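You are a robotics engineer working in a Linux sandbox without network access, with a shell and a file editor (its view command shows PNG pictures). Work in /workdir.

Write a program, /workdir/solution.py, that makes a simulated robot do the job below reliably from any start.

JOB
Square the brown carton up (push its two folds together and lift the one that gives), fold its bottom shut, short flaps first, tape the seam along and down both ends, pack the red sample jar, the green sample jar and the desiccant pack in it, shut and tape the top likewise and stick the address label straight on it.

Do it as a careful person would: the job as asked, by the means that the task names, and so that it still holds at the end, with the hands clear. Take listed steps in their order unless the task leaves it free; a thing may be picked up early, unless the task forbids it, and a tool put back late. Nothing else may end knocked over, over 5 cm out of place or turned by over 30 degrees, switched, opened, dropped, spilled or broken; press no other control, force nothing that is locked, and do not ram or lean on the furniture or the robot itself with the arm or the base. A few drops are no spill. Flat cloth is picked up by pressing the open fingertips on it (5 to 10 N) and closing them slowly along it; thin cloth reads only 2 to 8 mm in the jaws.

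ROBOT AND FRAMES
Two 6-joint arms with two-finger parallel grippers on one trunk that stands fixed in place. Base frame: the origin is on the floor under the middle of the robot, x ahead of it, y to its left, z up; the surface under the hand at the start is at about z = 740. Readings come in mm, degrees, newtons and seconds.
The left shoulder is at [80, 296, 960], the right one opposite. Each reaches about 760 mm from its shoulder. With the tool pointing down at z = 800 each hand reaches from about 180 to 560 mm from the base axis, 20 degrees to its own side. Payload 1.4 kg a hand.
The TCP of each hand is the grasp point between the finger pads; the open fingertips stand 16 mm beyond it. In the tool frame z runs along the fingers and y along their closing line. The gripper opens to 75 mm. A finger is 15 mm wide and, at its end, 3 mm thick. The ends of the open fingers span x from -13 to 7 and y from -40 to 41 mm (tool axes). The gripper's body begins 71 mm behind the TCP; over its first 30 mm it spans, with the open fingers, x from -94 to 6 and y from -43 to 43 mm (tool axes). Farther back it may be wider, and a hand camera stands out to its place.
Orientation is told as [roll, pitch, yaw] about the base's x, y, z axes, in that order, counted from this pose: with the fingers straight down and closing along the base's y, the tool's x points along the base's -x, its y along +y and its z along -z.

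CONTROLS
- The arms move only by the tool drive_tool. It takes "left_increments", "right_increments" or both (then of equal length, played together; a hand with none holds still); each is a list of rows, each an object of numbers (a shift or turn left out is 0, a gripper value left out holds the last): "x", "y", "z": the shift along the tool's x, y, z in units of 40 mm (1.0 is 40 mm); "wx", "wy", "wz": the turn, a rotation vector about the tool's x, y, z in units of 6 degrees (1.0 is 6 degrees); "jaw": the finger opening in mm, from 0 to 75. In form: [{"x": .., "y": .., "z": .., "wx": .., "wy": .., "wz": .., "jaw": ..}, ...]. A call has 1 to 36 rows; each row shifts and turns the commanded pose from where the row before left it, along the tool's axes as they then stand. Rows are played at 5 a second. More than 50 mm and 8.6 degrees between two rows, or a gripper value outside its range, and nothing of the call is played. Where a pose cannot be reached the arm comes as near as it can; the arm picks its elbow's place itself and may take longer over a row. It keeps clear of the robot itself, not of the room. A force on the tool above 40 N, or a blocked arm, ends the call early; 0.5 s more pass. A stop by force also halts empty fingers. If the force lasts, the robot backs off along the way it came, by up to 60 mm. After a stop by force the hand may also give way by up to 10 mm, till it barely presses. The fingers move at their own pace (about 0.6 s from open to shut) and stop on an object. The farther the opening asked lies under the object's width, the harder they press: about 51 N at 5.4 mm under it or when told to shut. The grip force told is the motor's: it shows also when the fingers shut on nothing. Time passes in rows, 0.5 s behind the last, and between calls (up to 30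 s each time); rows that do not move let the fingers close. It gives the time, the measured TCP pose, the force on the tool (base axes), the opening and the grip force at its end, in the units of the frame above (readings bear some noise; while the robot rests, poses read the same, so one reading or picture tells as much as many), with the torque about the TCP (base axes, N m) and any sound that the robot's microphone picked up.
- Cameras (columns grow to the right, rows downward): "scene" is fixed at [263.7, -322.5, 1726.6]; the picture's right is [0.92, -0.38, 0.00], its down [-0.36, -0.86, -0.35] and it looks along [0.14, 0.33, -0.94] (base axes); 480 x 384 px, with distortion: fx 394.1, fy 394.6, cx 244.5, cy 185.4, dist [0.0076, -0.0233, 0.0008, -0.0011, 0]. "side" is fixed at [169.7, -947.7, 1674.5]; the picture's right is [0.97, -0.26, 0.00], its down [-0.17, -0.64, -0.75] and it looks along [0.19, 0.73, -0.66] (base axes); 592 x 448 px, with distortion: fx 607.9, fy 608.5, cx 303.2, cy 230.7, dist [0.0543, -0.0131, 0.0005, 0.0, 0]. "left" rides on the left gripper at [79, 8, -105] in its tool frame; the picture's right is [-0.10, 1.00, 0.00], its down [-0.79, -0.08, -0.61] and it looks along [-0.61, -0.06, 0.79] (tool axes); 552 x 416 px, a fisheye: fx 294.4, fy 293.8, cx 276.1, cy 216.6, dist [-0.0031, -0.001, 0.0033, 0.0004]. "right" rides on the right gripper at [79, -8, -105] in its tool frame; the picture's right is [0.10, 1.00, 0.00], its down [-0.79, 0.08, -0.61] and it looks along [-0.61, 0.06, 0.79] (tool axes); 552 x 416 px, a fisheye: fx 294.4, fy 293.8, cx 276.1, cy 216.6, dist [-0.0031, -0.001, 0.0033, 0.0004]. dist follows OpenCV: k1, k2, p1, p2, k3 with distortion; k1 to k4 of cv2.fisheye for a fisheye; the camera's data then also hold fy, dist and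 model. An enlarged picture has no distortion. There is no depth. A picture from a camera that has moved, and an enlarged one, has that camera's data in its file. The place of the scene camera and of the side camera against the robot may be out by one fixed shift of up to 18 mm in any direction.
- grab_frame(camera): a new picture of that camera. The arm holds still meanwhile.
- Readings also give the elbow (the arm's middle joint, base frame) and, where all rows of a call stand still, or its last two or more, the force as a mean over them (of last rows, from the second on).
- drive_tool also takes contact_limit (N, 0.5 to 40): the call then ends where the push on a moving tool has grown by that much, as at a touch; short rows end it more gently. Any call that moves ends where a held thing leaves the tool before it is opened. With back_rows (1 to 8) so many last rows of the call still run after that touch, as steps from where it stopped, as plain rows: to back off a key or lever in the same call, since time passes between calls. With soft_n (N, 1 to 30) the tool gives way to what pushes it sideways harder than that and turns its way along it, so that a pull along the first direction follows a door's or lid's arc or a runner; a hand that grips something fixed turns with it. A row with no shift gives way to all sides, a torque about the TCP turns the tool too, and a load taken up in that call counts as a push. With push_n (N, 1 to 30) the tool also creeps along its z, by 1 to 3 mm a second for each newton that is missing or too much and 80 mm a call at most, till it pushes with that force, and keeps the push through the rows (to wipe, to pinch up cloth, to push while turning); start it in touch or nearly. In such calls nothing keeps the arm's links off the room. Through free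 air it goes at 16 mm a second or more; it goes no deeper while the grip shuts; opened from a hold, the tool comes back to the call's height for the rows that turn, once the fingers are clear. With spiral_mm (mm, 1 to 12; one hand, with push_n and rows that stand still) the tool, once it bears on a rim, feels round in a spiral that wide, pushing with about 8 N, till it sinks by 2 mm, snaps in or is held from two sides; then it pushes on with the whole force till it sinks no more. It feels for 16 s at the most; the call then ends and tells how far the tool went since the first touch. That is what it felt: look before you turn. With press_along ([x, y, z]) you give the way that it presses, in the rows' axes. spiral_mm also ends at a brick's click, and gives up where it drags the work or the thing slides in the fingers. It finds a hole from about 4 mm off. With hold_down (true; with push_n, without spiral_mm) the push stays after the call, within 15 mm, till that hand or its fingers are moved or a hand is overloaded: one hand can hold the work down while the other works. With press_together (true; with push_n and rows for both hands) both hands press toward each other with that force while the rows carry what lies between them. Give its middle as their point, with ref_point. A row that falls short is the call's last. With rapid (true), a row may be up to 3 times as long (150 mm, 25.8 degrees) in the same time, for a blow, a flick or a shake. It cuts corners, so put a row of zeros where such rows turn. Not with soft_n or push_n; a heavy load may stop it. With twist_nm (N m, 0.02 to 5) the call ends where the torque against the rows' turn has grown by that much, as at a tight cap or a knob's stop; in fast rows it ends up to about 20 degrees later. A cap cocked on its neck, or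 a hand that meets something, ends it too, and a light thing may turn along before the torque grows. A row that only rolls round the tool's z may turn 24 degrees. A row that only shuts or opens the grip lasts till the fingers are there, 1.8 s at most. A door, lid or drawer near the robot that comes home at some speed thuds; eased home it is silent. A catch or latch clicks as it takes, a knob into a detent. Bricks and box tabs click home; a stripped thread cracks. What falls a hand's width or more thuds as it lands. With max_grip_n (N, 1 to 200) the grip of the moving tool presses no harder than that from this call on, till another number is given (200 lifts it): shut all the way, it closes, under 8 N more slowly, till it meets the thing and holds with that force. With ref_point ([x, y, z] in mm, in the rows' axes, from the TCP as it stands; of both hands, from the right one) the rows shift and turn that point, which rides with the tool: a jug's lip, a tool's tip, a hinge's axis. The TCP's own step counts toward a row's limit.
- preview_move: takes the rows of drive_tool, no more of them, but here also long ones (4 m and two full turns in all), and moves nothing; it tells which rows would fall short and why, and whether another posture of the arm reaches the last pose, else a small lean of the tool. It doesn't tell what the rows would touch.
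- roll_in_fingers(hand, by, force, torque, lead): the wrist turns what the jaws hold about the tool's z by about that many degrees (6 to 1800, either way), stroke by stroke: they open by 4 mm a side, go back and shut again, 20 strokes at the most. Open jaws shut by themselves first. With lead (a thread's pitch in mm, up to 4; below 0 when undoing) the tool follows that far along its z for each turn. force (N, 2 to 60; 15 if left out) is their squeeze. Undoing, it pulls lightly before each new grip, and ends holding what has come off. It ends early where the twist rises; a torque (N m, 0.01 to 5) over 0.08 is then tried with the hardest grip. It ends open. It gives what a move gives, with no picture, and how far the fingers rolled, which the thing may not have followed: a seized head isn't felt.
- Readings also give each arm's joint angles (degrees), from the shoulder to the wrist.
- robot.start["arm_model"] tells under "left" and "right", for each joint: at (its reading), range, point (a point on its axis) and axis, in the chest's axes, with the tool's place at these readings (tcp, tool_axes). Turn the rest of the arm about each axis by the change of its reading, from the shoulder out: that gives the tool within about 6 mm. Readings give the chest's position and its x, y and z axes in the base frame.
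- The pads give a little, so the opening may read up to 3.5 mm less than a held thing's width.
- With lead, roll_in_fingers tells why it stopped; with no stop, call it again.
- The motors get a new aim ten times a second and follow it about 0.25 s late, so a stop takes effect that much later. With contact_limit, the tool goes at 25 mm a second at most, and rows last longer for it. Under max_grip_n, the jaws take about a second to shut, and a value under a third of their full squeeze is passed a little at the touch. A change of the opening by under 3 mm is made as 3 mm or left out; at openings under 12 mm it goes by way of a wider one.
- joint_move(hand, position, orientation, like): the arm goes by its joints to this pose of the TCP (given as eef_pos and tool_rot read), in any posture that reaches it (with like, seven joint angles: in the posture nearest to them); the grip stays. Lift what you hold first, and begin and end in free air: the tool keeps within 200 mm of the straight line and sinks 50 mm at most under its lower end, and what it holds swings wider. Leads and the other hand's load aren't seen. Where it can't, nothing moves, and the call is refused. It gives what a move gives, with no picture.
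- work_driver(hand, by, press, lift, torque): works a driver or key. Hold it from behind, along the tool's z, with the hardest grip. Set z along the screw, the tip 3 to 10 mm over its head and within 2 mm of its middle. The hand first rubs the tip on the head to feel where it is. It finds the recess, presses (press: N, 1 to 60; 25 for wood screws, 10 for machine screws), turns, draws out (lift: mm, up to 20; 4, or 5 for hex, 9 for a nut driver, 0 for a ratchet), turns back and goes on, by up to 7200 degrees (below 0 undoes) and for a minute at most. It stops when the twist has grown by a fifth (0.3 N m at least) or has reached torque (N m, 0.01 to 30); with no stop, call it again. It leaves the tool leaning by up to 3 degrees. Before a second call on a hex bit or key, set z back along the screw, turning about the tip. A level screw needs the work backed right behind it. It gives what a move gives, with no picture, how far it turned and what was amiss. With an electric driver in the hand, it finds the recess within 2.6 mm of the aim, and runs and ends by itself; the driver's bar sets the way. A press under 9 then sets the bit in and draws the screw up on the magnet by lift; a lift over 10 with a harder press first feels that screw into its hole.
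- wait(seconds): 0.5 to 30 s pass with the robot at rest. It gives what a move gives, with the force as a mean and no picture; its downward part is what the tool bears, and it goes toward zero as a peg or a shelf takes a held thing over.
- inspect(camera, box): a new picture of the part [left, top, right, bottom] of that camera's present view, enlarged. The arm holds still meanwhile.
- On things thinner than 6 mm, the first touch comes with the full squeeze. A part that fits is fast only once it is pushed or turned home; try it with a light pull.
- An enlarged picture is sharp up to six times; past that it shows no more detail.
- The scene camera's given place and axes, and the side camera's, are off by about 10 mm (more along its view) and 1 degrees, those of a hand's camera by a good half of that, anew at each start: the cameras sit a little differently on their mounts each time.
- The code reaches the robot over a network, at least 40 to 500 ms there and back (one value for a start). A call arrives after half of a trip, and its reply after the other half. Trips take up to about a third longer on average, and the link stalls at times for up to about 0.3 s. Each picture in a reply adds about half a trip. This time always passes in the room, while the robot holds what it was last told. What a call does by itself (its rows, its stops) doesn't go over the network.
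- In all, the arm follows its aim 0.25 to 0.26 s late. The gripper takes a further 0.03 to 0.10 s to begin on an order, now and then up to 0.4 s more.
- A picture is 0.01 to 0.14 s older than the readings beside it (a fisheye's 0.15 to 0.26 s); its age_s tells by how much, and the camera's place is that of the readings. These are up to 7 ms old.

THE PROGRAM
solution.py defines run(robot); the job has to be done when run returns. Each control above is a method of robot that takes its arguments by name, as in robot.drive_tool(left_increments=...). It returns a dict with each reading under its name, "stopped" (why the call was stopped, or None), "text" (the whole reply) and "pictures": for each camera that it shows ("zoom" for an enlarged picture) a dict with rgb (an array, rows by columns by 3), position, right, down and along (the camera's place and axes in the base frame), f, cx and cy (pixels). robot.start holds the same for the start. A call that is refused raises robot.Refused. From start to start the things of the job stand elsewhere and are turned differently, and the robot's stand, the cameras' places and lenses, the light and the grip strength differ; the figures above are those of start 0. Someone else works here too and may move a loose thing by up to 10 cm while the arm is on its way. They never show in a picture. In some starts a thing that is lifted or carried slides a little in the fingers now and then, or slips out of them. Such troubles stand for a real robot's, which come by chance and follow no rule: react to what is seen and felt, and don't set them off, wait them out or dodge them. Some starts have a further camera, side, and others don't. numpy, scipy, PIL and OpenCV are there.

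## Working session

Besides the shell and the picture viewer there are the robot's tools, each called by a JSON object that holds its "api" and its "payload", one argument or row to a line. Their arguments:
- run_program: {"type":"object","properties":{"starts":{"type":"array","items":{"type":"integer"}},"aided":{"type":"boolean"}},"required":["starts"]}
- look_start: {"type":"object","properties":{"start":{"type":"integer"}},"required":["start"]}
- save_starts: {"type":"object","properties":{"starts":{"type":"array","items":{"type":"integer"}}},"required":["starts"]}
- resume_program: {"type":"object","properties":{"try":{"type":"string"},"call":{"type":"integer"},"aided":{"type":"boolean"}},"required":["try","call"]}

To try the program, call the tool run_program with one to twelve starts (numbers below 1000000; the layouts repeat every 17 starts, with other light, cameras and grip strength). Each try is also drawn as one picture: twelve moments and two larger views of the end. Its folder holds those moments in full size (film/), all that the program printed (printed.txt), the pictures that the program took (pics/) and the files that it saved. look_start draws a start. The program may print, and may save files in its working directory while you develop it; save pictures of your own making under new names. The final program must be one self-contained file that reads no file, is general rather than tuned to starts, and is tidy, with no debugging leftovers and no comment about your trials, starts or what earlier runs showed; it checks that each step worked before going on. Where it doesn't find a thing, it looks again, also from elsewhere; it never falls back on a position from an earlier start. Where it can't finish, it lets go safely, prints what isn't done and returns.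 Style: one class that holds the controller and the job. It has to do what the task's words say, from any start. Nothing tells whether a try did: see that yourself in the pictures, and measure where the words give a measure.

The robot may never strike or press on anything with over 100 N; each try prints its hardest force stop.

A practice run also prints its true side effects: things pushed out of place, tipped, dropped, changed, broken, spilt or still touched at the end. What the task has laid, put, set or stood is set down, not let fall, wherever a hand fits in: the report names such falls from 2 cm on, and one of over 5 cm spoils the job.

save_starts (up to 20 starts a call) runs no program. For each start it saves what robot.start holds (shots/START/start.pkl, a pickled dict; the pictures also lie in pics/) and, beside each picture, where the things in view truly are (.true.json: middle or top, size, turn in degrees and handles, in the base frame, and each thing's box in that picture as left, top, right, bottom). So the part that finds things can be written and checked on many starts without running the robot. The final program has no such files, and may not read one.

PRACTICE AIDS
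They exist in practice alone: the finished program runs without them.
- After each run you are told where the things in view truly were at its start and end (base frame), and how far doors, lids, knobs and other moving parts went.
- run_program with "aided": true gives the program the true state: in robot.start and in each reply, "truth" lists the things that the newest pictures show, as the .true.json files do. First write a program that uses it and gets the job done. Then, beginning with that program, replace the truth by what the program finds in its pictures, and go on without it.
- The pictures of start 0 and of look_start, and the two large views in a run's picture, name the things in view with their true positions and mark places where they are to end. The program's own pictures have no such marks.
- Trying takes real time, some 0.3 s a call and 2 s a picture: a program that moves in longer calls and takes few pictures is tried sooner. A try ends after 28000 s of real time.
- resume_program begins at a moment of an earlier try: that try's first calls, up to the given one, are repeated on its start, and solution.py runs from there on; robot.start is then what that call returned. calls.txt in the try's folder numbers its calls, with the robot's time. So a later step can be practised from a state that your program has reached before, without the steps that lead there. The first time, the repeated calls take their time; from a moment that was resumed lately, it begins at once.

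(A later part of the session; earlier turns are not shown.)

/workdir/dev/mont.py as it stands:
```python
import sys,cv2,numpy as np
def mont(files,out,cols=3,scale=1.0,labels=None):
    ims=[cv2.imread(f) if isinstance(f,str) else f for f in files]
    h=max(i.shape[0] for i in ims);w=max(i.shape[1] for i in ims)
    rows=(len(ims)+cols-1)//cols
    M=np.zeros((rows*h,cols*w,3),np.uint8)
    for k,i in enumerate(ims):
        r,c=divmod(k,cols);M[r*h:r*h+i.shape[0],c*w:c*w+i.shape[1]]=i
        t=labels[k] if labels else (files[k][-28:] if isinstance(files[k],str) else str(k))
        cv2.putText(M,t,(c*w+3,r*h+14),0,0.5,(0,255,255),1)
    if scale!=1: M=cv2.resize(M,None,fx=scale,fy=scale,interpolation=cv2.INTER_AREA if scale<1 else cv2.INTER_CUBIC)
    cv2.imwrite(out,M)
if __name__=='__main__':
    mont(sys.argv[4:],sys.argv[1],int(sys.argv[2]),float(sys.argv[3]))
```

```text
truly, at the end (base frame, mm): brown carton middle [401.0, -241.0, 792.0], turned 146.0 degrees; red sample jar middle [517.0, -212.0, 767.0], turned -16.0 degrees; brown carton inside top [447.0, -173.0, 748.0], turned 146.0 degrees; green sample jar middle [468.0, -176.0, 765.0], turned 12.0 degrees; desiccant pack middle [399.0, -141.0, 759.0], turned -39.0 degrees; address label middle [429.0, -202.0, 845.0], turned -126.0 degrees; label feeder middle [621.0, 148.0, 777.0], turned -62.0 degrees; brown carton front top flap middle [424.0, -207.0, 843.0], turned to 90.1 degrees (shut 90.0, open 0.0); brown carton right top flap middle [384.0, -130.0, 839.0], turned to 89.8 degrees (shut 90.0, open 0.0); brown carton back top flap middle [470.0, -139.0, 843.0], turned to 90.1 degrees (shut 90.0, open 0.0)
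truly, parts that move: brown carton left bottom flap turns from 90 (shut) to 0 (open) degrees: 0 at the start, 0 to 139.3 on the way, 89.7 at the end; brown carton left wall turns from 90 (shut) to 0 (open) degrees: 2 at the start, 2 to 92.9 on the way, 89.7 at the end; brown carton front bottom flap turns from 90 (shut) to 0 (open) degrees: 0 at the start, -2.9 to 90.3 on the way, 90 at the end; brown carton left top flap turns from 90 (shut) to 0 (open) degrees: 0 at the start, 0 to 129.3 on the way, 89.8 at the end; brown carton front top flap turns from 90 (shut) to 0 (open) degrees: 0 at the start, -1.5 to 90.3 on the way, 90.1 at the end; brown carton back bottom flap turns from 90 (shut) to 0 (open) degrees: 0 at the start, -2.1 to 90.3 on the way, 90 at the end; brown carton back wall turns from 90 (shut) to 0 (open) degrees: 178 at the start, 87.1 to 178 on the way, 90.3 at the end; brown carton right bottom flap turns from 90 (shut) to 0 (open) degrees: -0 at the start, -0 to 138.1 on the way, 89.7 at the end
Trouble: the carton has been moved
The carton is packed, taped and labelled.

start 111: the program ran to its end; ended at 1232 s after 535 calls; force stops 0; side effects: none; picture: runs/107_start111/film.png
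truly, at the start (base frame, mm): red sample jar middle [371.0, 117.0, 760.0], turned 11.0 degrees; brown carton inside top [458.0, -195.0, 823.0], turned -95.0 degrees; green sample jar middle [448.0, 181.0, 760.0], turned 72.0 degrees; desiccant pack middle [428.0, -8.0, 752.0], turned 50.0 degrees; address label middle [582.0, 83.0, 815.0], turned -74.0 degrees; brown carton left bottom flap middle [419.0, -156.0, 748.0], turned to 0.0 degrees (shut 90.0, open 0.0); brown carton front bottom flap middle [412.0, -191.0, 742.0], turned to 0.0 degrees (shut 90.0, open 0.0); brown carton back bottom flap middle [398.0, -350.0, 751.0], turned to 0.0 degrees (shut 90.0, open 0.0); brown carton left wall middle [506.0, -164.0, 748.0], turned to 2.0 degrees (shut 90.0, open 0.0); label feeder middle [607.0, 90.0, 777.0], turned -74.0 degrees; brown carton right bottom flap middle [399.0, -386.0, 745.0], turned to -0.0 degrees (shut 90.0, open 0.0); brown carton back wall middle [489.0, -358.0, 751.0], turned to 178.0 degrees (shut 90.0, open 0.0); brown carton right wall middle [486.0, -393.0, 745.0], turned to 2.0 degrees (shut 90.0, open 0.0); brown carton left top flap middle [593.0, -171.0, 748.0], turned to 0.0 degrees (shut 90.0, open 0.0); brown carton front top flap middle [594.0, -207.0, 742.0], turned to 0.0 degrees (shut 90.0, open 0.0); brown carton back top flap middle [580.0, -366.0, 751.0], turned to 0.0 degrees (shut 90.0, open 0.0)
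truly, at the end (base frame, mm): brown carton middle [397.0, -299.0, 792.0], turned 144.0 degrees; red sample jar middle [513.0, -276.0, 767.0], turned -26.0 degrees; brown carton inside top [445.0, -233.0, 748.0], turned 144.0 degrees; green sample jar middle [465.0, -244.0, 766.0], turned 40.0 degrees; desiccant pack middle [393.0, -194.0, 759.0], turned 140.0 degrees; address label middle [422.0, -261.0, 845.0], turned -129.0 degrees; brown carton right top flap middle [384.0, -188.0, 839.0], turned to 89.8 degrees (shut 90.0, open 0.0); label feeder middle [606.0, 89.0, 777.0], turned -74.0 degrees; brown carton front top flap middle [421.0, -266.0, 843.0], turned to 90.1 degrees (shut 90.0, open 0.0); brown carton back top flap middle [469.0, -199.0, 843.0], turned to 90.0 degrees (shut 90.0, open 0.0); brown carton right wall middle [351.0, -164.0, 792.0], turned to 89.6 degrees (shut 90.0, open 0.0)
truly, parts that move: brown carton left bottom flap turns from 90 (shut) to 0 (open) degrees: 0 at the start, 0 to 138.7 on the way, 89.7 at the end; brown carton front bottom flap turns from 90 (shut) to 0 (open) degrees: 0 at the start, -2.6 to 90.3 on the way, 90 at the end; brown carton back bottom flap turns from 90 (shut) to 0 (open) degrees: 0 at the start, -2.2 to 90.3 on the way, 90 at the end; brown carton left wall turns from 90 (shut) to 0 (open) degrees: 2 at the start, 2 to 101.5 on the way, 89.6 at the end; brown carton right bottom flap turns from 90 (shut) to 0 (open) degrees: -0 at the start, -0 to 138.3 on the way, 89.7 at the end; brown carton back wall turns from 90 (shut) to 0 (open) degrees: 178 at the start, 78.5 to 178 on the way, 90.4 at the end; brown carton right wall turns from 90 (shut) to 0 (open) degrees: 2 at the start, 2 to 101.5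 on the way, 89.6 at the end; brown carton left top flap turns from 90 (shut) to 0 (open) degrees: 0 at the start, 0 to 129.5 on the way, 89.8 at the end
The carton is packed, taped and labelled.

start 112: the program ran to its end; ended at 1430 s after 505 calls; force stops 0; side effects: none; picture: runs/107_start112/film.png
truly, at the start (base frame, mm): brown carton middle [344.0, -38.0, 742.0], turned -88.0 degrees; red sample jar middle [287.0, 152.0, 760.0], turned -107.0 degrees; brown carton inside top [299.0, -39.0, 823.0], turned -88.0 degrees; green sample jar middle [457.0, 312.0, 760.0], turned -74.0 degrees; desiccant pack middle [322.0, 253.0, 752.0], turned -69.0 degrees; address label middle [459.0, 185.0, 815.0], turned -97.0 degrees; brown carton left bottom flap middle [255.0, -5.0, 748.0], turned to 0.0 degrees (shut 90.0, open 0.0); brown carton front bottom flap middle [252.0, -41.0, 742.0], turned to 0.0 degrees (shut 90.0, open 0.0); brown carton left wall middle [343.0, -3.0, 748.0], turned to 2.0 degrees (shut 90.0, open 0.0); label feeder middle [484.0, 182.0, 777.0], turned -97.0 degrees; brown carton back bottom flap middle [257.0, -200.0, 751.0], turned to 0.0 degrees (shut 90.0, open 0.0); brown carton back wall middle [348.0, -198.0, 751.0], turned to 178.0 degrees (shut 90.0, open 0.0); brown carton left top flap middle [430.0, -1.0, 748.0], turned to 0.0 degrees (shut 90.0, open 0.0); brown carton front top flap middle [435.0, -36.0, 742.0], turned to 0.0 degrees (shut 90.0, open 0.0); brown carton right bottom flap middle [262.0, -235.0, 745.0], turned to -0.0 degrees (shut 90.0, open 0.0); brown carton right wall middle [349.0, -233.0, 745.0], turned to 2.0 degrees (shut 90.0, open 0.0)
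truly, at the end (base frame, mm): brown carton middle [417.0, -208.0, 792.0], turned 146.0 degrees; red sample jar middle [523.0, -172.0, 767.0], turned 161.0 degrees; brown carton inside top [462.0, -140.0, 748.0], turned 146.0 degrees; green sample jar middle [479.0, -142.0, 765.0], turned -151.0 degrees; desiccant pack middle [415.0, -104.0, 759.0], turned -37.0 degrees; address label middle [442.0, -165.0, 845.0], turned -124.0 degrees; label feeder middle [484.0, 182.0, 777.0], turned -97.0 degrees; brown carton front top flap middle [440.0, -174.0, 843.0], turned to 90.1 degrees (shut 90.0, open 0.0); brown carton right top flap middle [399.0, -97.0, 839.0], turned to 89.8 degrees (shut 90.0, open 0.0)
truly, parts that move: brown carton left bottom flap turns from 90 (shut) to 0 (open) degrees: 0 at the start, 0 to 139 on the way, 89.7 at the end; brown carton front bottom flap turns from 90 (shut) to 0 (open) degrees: 0 at the start, -2.7 to 90.3 on the way, 90 at the end; brown carton left wall turns from 90 (shut) to 0 (open) degrees: 2 at the start, 2 to 101.7 on the way, 89.4 at the end; brown carton back bottom flap turns from 90 (shut) to 0 (open) degrees: 0 at the start, -2.1 to 90.3 on the way, 90 at the end; brown carton back wall turns from 90 (shut) to 0 (open) degrees: 178 at the start, 78.3 to 178 on the way, 90.6 at the end; brown carton left top flap turns from 90 (shut) to 0 (open) degrees: 0 at the start, 0 to 127.9 on the way, 89.8 at the end; brown carton front top flap turns from 90 (shut) to 0 (open) degrees: 0 at the start, -1.2 to 90.3 on the way, 90.1 at the end; brown carton right bottom flap turns from 90 (shut) to 0 (open) degrees: -0 at the start, -0 to 135.7 on the way, 89.7 at the end
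The carton is packed, taped and labelled.
```

```bash
cd /workdir; cp solution.py dev/solution_107.py; ls runs/107_start105 runs/107_start105/pics | head -150 | tr '\n' ' '; cut -c1-150 runs/107_start105/calls.txt | sed -n '1,3p;60,140p'
```

```text
runs/107_start105: calls.txt film film.png pics printed.txt solution.py  runs/107_start105/pics: 000_left.json 000_left.png 000_right.json 000_right.png 000_scene.json 000_scene.png 000_side.json 000_side.png 006_scene.json 006_scene.png 009_left.json 009_left.png 011_left.json 011_left.png 014_left.json 014_left.png 016_left.json 016_left.png 019_left.json 019_left.png 021_left.json 021_left.png 024_left.json 024_left.png 026_left.json 026_left.png 029_right.json 029_right.png 031_right.json 031_right.png 034_right.json 034_right.png 037_right.json 037_right.png 039_right.json 039_right.png 042_right.json 042_right.png 044_right.json 044_right.png 047_right.json 047_right.png 048_zoom.json 048_zoom.png 049_zoom.json 049_zoom.png 052_right.json 052_right.png 055_zoom.json 055_zoom.png 056_left.json 056_left.png 057_right.json 057_right.png 060_right.json 060_right.png 062_right.json 062_right.png 074_right.json 074_right.png 079_left.json 079_left.png 080_right.json 080_right.png 087_zoom.json 087_zoom.png 088_left.json 088_left.png 089_right.json 089_right.png 091_left.json 091_left.png 094_left.json 094_left.png 107_left.json 107_left.png 108_right.json 108_right.png 121_zoom.json 121_zoom.png 122_left.json 122_left.png 123_right.json 123_right.png 127_left.json 127_left.png 128_right.json 128_right.png 146_zoom.json 146_zoom.png 147_left.json 147_left.png 148_right.json 148_right.png 150_left.json 150_left.png 159_zoom.json 159_zoom.png 160_left.json 160_left.png 161_right.json 161_right.png 165_left.json 165_left.png 166_right.json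 166_right.png 172_zoom.json 172_zoom.png 173_left.json 173_left.png 174_right.json 174_right.png 176_right.json 176_right.png 184_zoom.json 184_zoom.png 185_left.json 185_left.png 186_right.json 186_right.png 190_left.json 190_left.png 191_right.json 191_right.png 197_zoom.json 197_zoom.png 198_left.json 198_left.png 199_right.json 199_right.png 201_right.json 201_right.png 209_zoom.json 209_zoom.png 210_left.json 210_left.png 211_right.json 211_right.png 214_left.json 214_left.png 215_right.json 1 3.8 s drive_tool
2 4.7 s joint_move
3 8.4 s drive_tool
60 128.3 s drive_tool
61 132.0 s drive_tool
62 132.2 s grab_frame
63 132.4 s grab_frame
64 138.8 s drive_tool
65 140.5 s drive_tool
66 144.4 s drive_tool
67 149.4 s drive_tool
68 149.5 s inspect
69 149.8 s grab_frame
70 150.0 s grab_frame
71 154.9 s drive_tool
72 155.0 s grab_frame
73 158.0 s drive_tool
74 158.2 s grab_frame
75 160.9 s drive_tool
76 162.9 s drive_tool
77 164.9 s drive_tool
78 167.5 s drive_tool
79 170.0 s drive_tool
80 171.2 s drive_tool
81 173.1 s drive_tool
82 178.2 s drive_tool
83 183.0 s drive_tool
84 186.7 s drive_tool
85 186.8 s grab_frame
86 187.0 s grab_frame
87 190.5 s drive_tool
88 194.2 s drive_tool
89 195.9 s drive_tool
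90 199.2 s drive_tool
91 201.8 s drive_tool
92 206.7 s drive_tool
93 212.1 s drive_tool
94 215.6 s drive_tool
95 219.2 s drive_tool
96 219.4 s inspect
97 219.6 s grab_frame
98 219.8 s grab_frame
99 225.4 s drive_tool
100 228.7 s drive_tool
101 228.8 s grab_frame
102 229.0 s grab_frame
103 230.9 s drive_tool
104 233.6 s drive_tool
105 238.7 s drive_tool
106 240.4 s drive_tool
107 241.5 s drive_tool
108 242.5 s drive_tool
109 244.8 s drive_tool
110 246.8 s drive_tool
111 253.9 s drive_tool
112 259.8 s drive_tool
113 263.1 s drive_tool
114 266.1 s drive_tool
115 269.4 s drive_tool
116 274.2 s drive_tool
117 274.4 s inspect
118 274.6 s grab_frame
119 274.8 s grab_frame
120 280.1 s drive_tool
121 280.3 s grab_frame
122 281.9 s drive_tool
123 283.3 s drive_tool
124 289.1 s drive_tool
125 290.7 s drive_tool
126 292.5 s drive_tool
127 294.2 s drive_tool
128 298.1 s drive_tool
129 298.2 s inspect
130 298.4 s grab_frame
131 298.7 s grab_frame
132 304.7 s drive_tool
133 309.9 s drive_tool
134 310.1 s grab_frame
135 310.3 s grab_frame
136 318.4 s drive_tool
137 320.8 s drive_tool
138 324.9 s drive_tool
139 329.5 s drive_tool
140 329.6 s inspect
```

View /workdir/runs/107_start105/film.png

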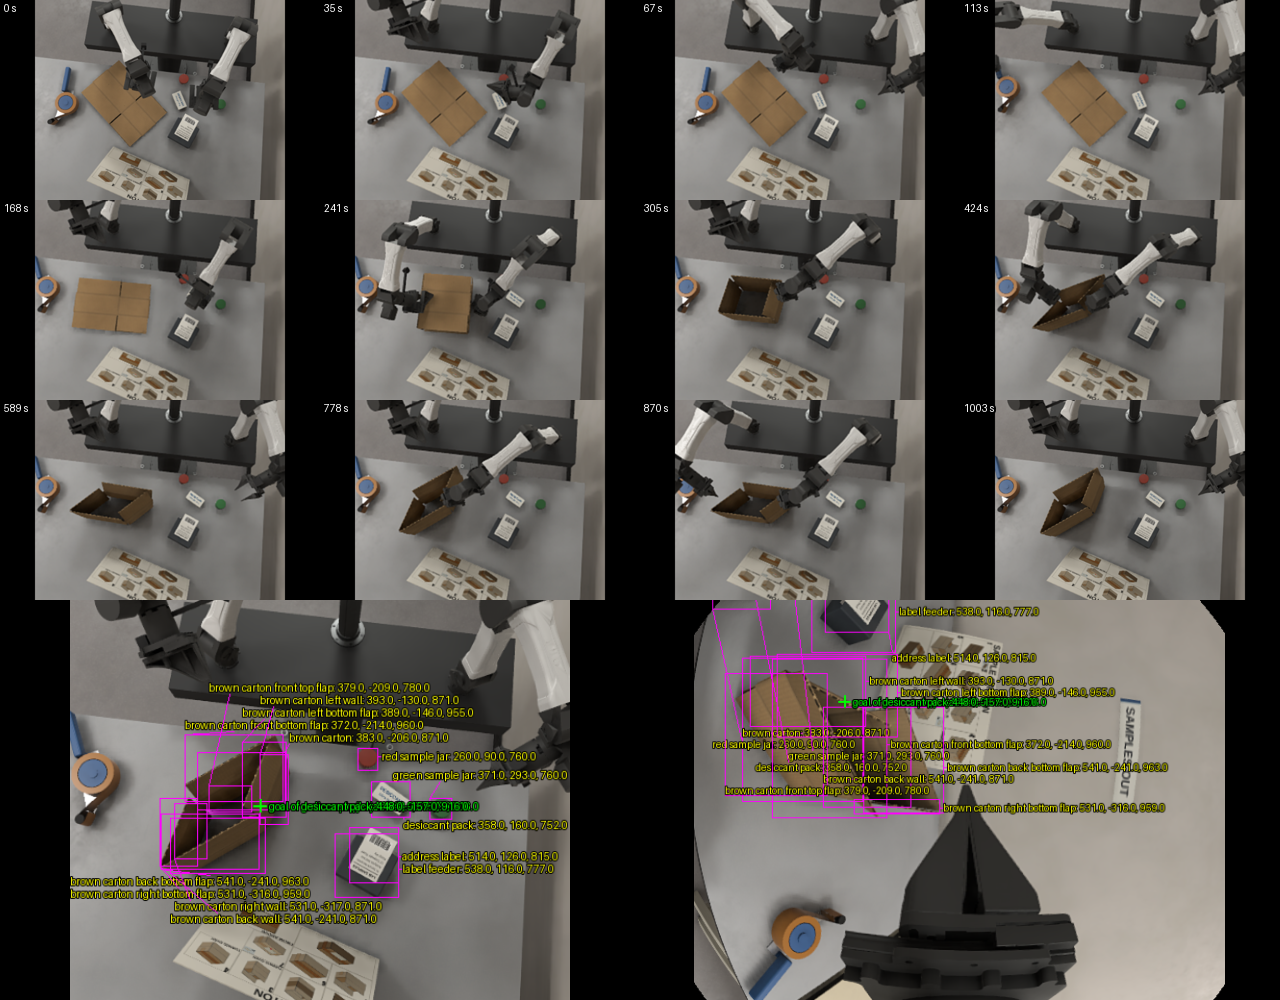

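```bash
cd /workdir; P=runs/107_start105/pics; python3 dev/mont.py /tmp/m.png 4 0.62 $P/146_zoom.png $P/147_left.png $P/148_right.png $P/150_left.png $P/159_zoom.png $P/160_left.png $P/161_right.png $P/165_left.png $P/166_right.png $P/172_zoom.png $P/173_left.png $P/174_right.png $P/184_zoom.png $P/185_left.png $P/186_right.png $P/197_zoom.png; cat $P/159_zoom.json | head -c 900
```

```text
{"position": [631.2, 9.4, 2144.4], "right": [-0.1198, 0.9928, 0.0], "down": [0.9752, 0.1177, -0.1877], "along": [-0.1863, -0.0225, -0.9822], "f": 839.8, "cx": 378.7, "cy": 167.6, "age_s": 0.041}
```

View /tmp/m.png

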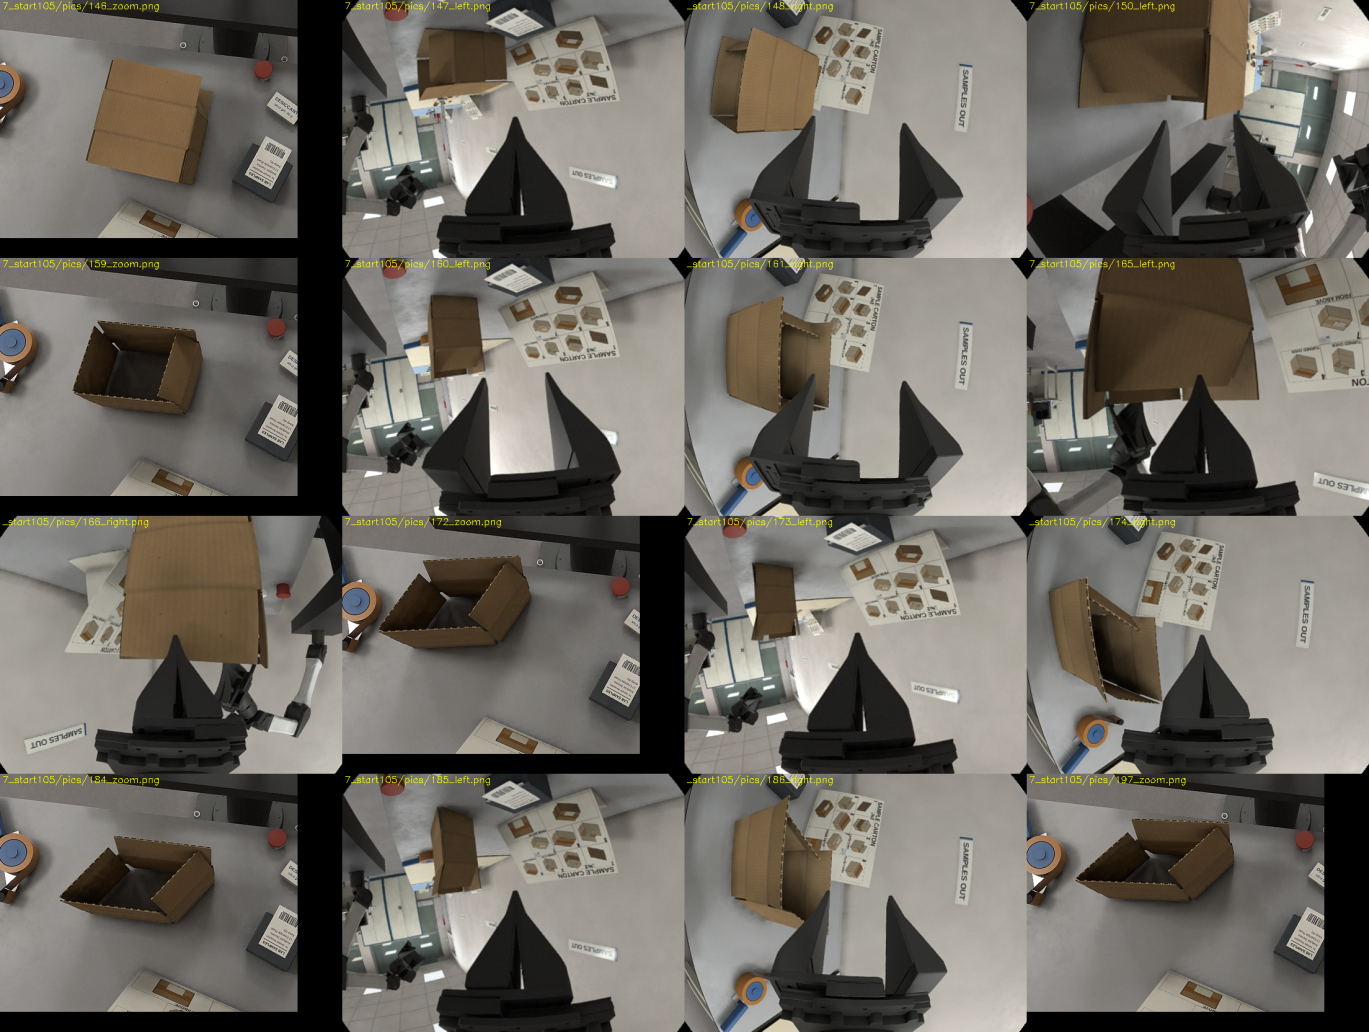

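```bash
cd /workdir; sed -n '/-> lock_tube/,/-> fold_far/p' runs/106_start88/log.txt | cut -c1-170; for f in runs/10[1-6]_*/log.txt; do echo -n "$(dirname $f | cut -c6-) "; grep -B1 -m1 -- '-> stand_up' $f | head -1 | sed 's/.*seen//' | cut -c1-75 | tr '\n' ' ';  grep -B1 -m1 -- '-> fold_short' $f | head -1 | sed 's/.*seen//' | cut -c1-75; done
```

```text
#122 t=248 -> lock_tube
#128 lock_tube:1217 rw=38 [ 427.8 -238.6  -84.8] z=792 tilt=0
#128 lock_tube:1217 l tip=[394.3 -45.2 751.8] e=[ 2.3 -1.5  7.7] er=[-0.3 -0.5 -0.1] F=[-1.3  1.3  2.7] w=0.0
#128 lock_tube:1217 r tip=[ 420.4 -406.8  837.4] e=[ 1.4 -2.1  2.5] er=[-0.2 -0.7 -0.1] F=[-2.5  1.8  0.2] w=74.9
#130 lock_tube:1218 rw=40 [ 427.3 -231.6  -85.8] z=796 tilt=0
#130 lock_tube:1218 l tip=[387.7 -58.4 744.1] e=[-5.3  1.3  0.2] er=[ 0.2  0.6 -0.5] F=[-2.9  5.9  5.8] w=0.0
#130 lock_tube:1218 r tip=[ 412.1 -364.4  835. ] e=[-4.1  7.8 -0.1] er=[ 2.3  1.4 -0.4] F=[-2.7  0.8 -0.2] w=74.9
#132 lock_tube:1220 rw=90 [ 424.6 -168.1  -84.8] z=828 tilt=2
#132 lock_tube:1220 l tip=[387.6 -58.  743.9] e=[-5.3  1.6  0.1] er=[ 0.5  1.  -0.3] F=[-1.2  4.2  5.3] w=0.0
#132 lock_tube:1220 r tip=[ 407.4 -254.1  900.6] e=[-0.6  6.8  5.5] er=[2.7 0.7 0.2] F=[ 3.7 -2.6  1.8] w=74.9
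#134 lock_tube:1222 rw=92 [ 425.1 -170.1  -84.8] z=824 tilt=0
#134 lock_tube:1222 l tip=[387.6 -58.  743.9] e=[-5.3  1.6  0.2] er=[ 0.4  1.  -0.3] F=[-2.   4.1  6.2] w=0.0
#134 lock_tube:1222 r tip=[ 407.8 -260.7  888.4] e=[-0.7  4.4  2.3] er=[-0.1 -0.3  0.3] F=[-3.2 -0.4  1.8] w=74.9
#136 lock_tube:1230 rw=92 [ 425.1 -170.1  -84.8] z=824 tilt=0
#136 lock_tube:1230 l tip=[387.6 -58.  743.3] e=[-5.3  1.6 -0.5] er=[ 0.4  1.  -0.3] F=[-1.   3.2  4.2] w=0.0
#136 lock_tube:1230 r tip=[ 407.4 -260.6  888.6] e=[-1.   4.5  2.5] er=[0.3 0.3 0.3] F=[-1.8 -0.3 22.7] w=74.9
#138 lock_tube:1234 rw=92 [ 425.1 -170.1  -84.8] z=824 tilt=0
#138 lock_tube:1234 l tip=[392.2 -23.6 812. ] e=[ 1.8 -2.9 -2. ] er=[ 0.1 -0.3  0.3] F=[ 3.2 -2.2 -1.9] w=0.0
#141 lock_tube:1237 lbf=109 rw=92 [ 425.1 -170.1  -84.8] z=824 tilt=0
#141 lock_tube:1237 l tip=[ 390.  -128.2  790.7] e=[4.6 2.9 8.4] er=[-0.3 -0.9  0.5] F=[-4.1  1.7  0.6] w=0.0
#143 lock_tube:1239 lbf=56 rw=92 [ 425.1 -170.1  -84.8] z=824 tilt=0
#143 lock_tube:1239 l tip=[295.6 -44.4 776.6] e=[-1.3  1.3 -5.2] er=[0.8 0.5 0.3] F=[ 1.  -2.6 -4.2] w=0.0
#145 lock_tube:1240 lbf=56 rw=87 [ 426.1 -176.1  -84.8] z=824 tilt=0
#145 lock_tube:1240 r tip=[ 408.8 -311.6  947.4] e=[ 1.3 -0.2 -4.3] er=[-0.3  1.2 -0.4] F=[ 3.5 -1.   0.7] w=74.9
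#150 seen [ 425 -178    5   88    1   55    1    1] | lbf=56 rw=87 [ 426.1 -176.1  -84.8] z=824 tilt=0
#150 t=298 -> stand_up
#162 seen [ 448 -233   89   95    1   58   -3    2] | lbf=56 rw=86 [ 447.3 -230.6  -90.8] z=871 tilt=90
#162 t=320 -> fold_short
#174 seen [ 452 -229   89   93   -1   82   -3   85] | lbf=93 rbf=94 rw=88 [ 452.8 -227.5  -90.8] z=871 tilt=90
#174 t=352 -> fold_far
101_start53  [ 478 -197   -8   87    1   55    1    2] | rw=86 [ 478.1 -196.   -98.7] z  [ 472 -162   93   95    1   58   -3    3] | lbf=57 rw=86 [ 468.9 -159.1  -
101_start60  [ 462 -119    1   86    0   56   -1    1] | lbf=56 rw=86 [ 459.7 -119.2  -  [ 440 -229   88   95    1   58   -3    0] | lbf=56 rw=85 [ 437.8 -228.4  -
101_start63  [ 436 -117   -1   87    0   55    1    1] | lbf=55 rw=86 [ 435.5 -116.4  -  [ 437 -234   88   95    4   55   -1    2] | lbf=55 rw=86 [ 438.2 -232.4  -
101_start65  [452 -69   0  86  -1  55  -3   0] | lbf=58 rw=86 [451.5 -68.3 -89.5] z=824  [ 445 -166   88   95    1   60   -3    0] | lbf=58 rw=86 [ 442.7 -164.3  -
101_start66  [ 469 -119   -5   87    2   55   -1    2] | lbf=56 rw=87 [ 468.2 -118.9  -  [ 439 -159   90   96    4   58   -2    1] | lbf=56 rw=86 [ 438.5 -158.6  -
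101_start67  [ 467 -120   -4   88    1   55    2    0] | lbf=59 rw=87 [ 466.9 -119.8  -  [ 444 -153   90   95    2   60   -3    3] | lbf=59 rw=86 [ 442.5 -152.   -
101_start68  [ 453 -133   -1   86    0   56   -1    1] | lbf=56 rw=86 [ 452.2 -131.5  -  [ 443 -172   88   96    1   58   -3    0] | lbf=56 rw=86 [ 439.7 -169.3  -
101_start69  [ 458 -113   -1   88    0   55    0    0] | lbf=58 rw=87 [ 456.5 -111.3  -  [ 440 -201   89   95    1   57   -2    2] | lbf=57 rw=86 [ 436.7 -198.3  -
101_start70  [ 483 -199  -10   86    0   55    0    2] | rw=85 [ 483.  -200.2 -100.5] z  [ 469 -161   94   95    1   58   -2    3] | lbf=56 rw=86 [ 467.7 -160.3  -
101_start71  [ 429 -169    3   87    2   55   -2    2] | lbf=55 rw=86 [ 430.1 -168.3  -  [ 440 -234   88   96    2   55   -3    2] | lbf=55 rw=86 [ 440.5 -231.8  -
101_start72  [ 450 -113    0   88    0   55   -2    0] | lbf=58 rw=86 [ 448.5 -113.7  -  [ 439 -211   88   95    3   58   -2    3] | lbf=57 rw=86 [ 436.2 -209.6  -
101_start73  [ 456 -115    0   87    1   57    0    0] | lbf=56 rw=86 [ 455.6 -114.5  -  [ 443 -212   88   95    5   55   -2    3] | lbf=56 rw=86 [ 442.3 -209.6  -
102_start65 102_start70 103_start8 104_start53  [ 452 -215   -7   87    3   55    1    3] | lbf=57 rw=86 [ 452.4 -213.4  -  [ 473 -159   92   95    1   58   -4    2] | lbf=57 rw=86 [ 470.  -156.3  -
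104_start65  [450 -68   1  86  -2  55  -2   1] | lbf=58 rw=86 [449.8 -67.3 -89.5] z=824  [ 442 -166   88   95    1   58   -3    0] | lbf=58 rw=86 [ 439.6 -164.4  -
104_start70  [ 484 -207  -10   86   -1   55   -1    2] | lbf=56 rw=86 [ 484.2 -207.7 -1  [ 470 -158   93   95    2   58   -2    2] | lbf=56 rw=86 [ 468.7 -158.3  -
104_start74  [453 -87   3  88   1  55  -1   1] | lbf=61 rw=87 [450.4 -87.1 -87.5] z=824  [ 445 -207   89   95    0   60   -2    2] | lbf=61 rw=86 [ 441.5 -207.2  -
104_start75  [ 447 -151   -1   88   -1   55   -3    1] | lbf=57 rw=87 [ 446.1 -151.8  -  [ 437 -229   89   95    0   55   -1    2] | lbf=56 rw=86 [ 435.1 -229.4  -
104_start76  [ 453 -122   -1   86    2   55   -2    2] | lbf=54 rw=86 [ 451.9 -120.7  -  [ 442 -179   89   96    1   55   -4    1] | lbf=54 rw=85 [ 440.  -176.3  -
104_start78  [ 439 -135   -1   87    1   53   -2    2] | lbf=52 rw=86 [ 438.6 -135.2  -  [ 437 -172   89   96    1   53   -2    1] | lbf=52 rw=85 [ 433.7 -172.6  -
104_start79  [ 453 -114   -2   87    2   55   -2    1] | lbf=55 rw=86 [ 450.5 -112.4  -  [ 444 -172   89   96    2   55   -3    1] | lbf=55 rw=86 [ 439.6 -170.1  -
104_start80  [ 453 -130   -4   83    0   55    1    2] | lbf=42 rw=82 [ 454.6 -130.5  -  [ 441 -235   90   99    3   43   -2    3] | fbf=-4 lbf=42 rw=82 [ 441.  -2
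104_start81  [ 454 -167    1   87    0   55    0    2] | lbf=56 rw=86 [ 452.4 -167.   -  [ 444 -159   88   95    1   58   -3    1] | lbf=56 rw=86 [ 439.9 -158.5  -
104_start83  [ 471 -115   -9   84    2   55   -1    3] | lbf=50 rw=85 [ 472.2 -114.9  -  [ 441 -166   93   97    3   51   -4    1] | lbf=50 rw=85 [ 440.4 -163.4  -
104_start84  [ 454 -124    3   87   -2   56   -1    2] | lbf=58 rw=86 [ 452.1 -122.   -  [ 450 -163   88   95    2   59   -4    1] | lbf=58 rw=86 [ 444.4 -160.3  -
105_start77 105_start87 106_start100  [ 461 -104   -3   86    1   55    0    2] | lbf=56 rw=86 [ 459.5 -102.1  -  [ 447 -160   90   96    3   58   -4    1] | lbf=56 rw=86 [ 441.8 -156.6  -
106_start75  [ 452 -173    1   88    1   55    0    1] | lbf=57 rw=87 [ 451.  -172.2  -  [ 441 -229   88   95    2   58   -2    2] | lbf=57 rw=86 [ 437.7 -227.4  -
106_start80  [ 463 -192   -2   88    0   55    2    2] | lbf=57 rw=87 [ 462.4 -191.6  -  [ 440 -233   88   94    2   58    0    2] | lbf=56 rw=86 [ 440.  -231.9  -
106_start85  [ 456 -125    1   86    0   55   -3    2] | lbf=55 rw=86 [ 455.7 -123.4  -  [ 443 -171   88   96    1   55   -3    1] | lbf=55 rw=86 [ 441.  -169.3  -
106_start86  [ 456 -112    1   87    0   56   -1    0] | lbf=56 rw=86 [ 455.2 -111.4  -  [ 443 -202   88   96    2   55   -1    2] | lbf=55 rw=85 [ 439.3 -200.   -
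106_start88  [ 425 -178    5   88    1   55    1    1] | lbf=56 rw=87 [ 426.1 -176.1  -  [ 448 -233   89   95    1   58   -3    2] | lbf=56 rw=86 [ 447.3 -230.6  -
106_start89  [ 457 -110    1   87    0   57   -3    2] | lbf=56 rw=86 [ 454.9 -110.5  -  [ 443 -214   89   96    1   55   -2    2] | lbf=56 rw=86 [ 439.  -212.4  -
106_start90  [ 458 -113    0   87    1   55   -1    1] | lbf=55 rw=86 [ 457.3 -111.9  -  [ 446 -200   89   96    3   55   -3    1] | lbf=55 rw=85 [ 444.  -198.4  -
106_start94  [ 456 -124    1   86    2   55   -2    3] | lbf=55 rw=86 [ 454.7 -123.1  -  [ 445 -231   88   96    5   55   -6    0] | lbf=55 rw=85 [ 439.9 -228.8  -
106_start95  [ 435 -140    1   87    2   55   -1    2] | lbf=56 rw=86 [ 434.2 -140.1  -  [ 443 -173   87   95    1   58   -2    1] | lbf=56 rw=86 [ 439.3 -174.1  -
106_start98  [ 453 -176   -1   86    3   55   -1    1] | lbf=53 rw=86 [ 451.6 -175.4  -  [ 442 -231   89   96    3   55    0    2] | lbf=53 rw=85 [ 438.3 -227.5  -
106_start99  [449 -70   1  86   0  55   0   2] | lbf=55 rw=86 [448.4 -68.3 -89.4] z=824  [ 440 -166   88   96    0   55   -1    0] | lbf=55 rw=86 [ 438.5 -163.9  -
```

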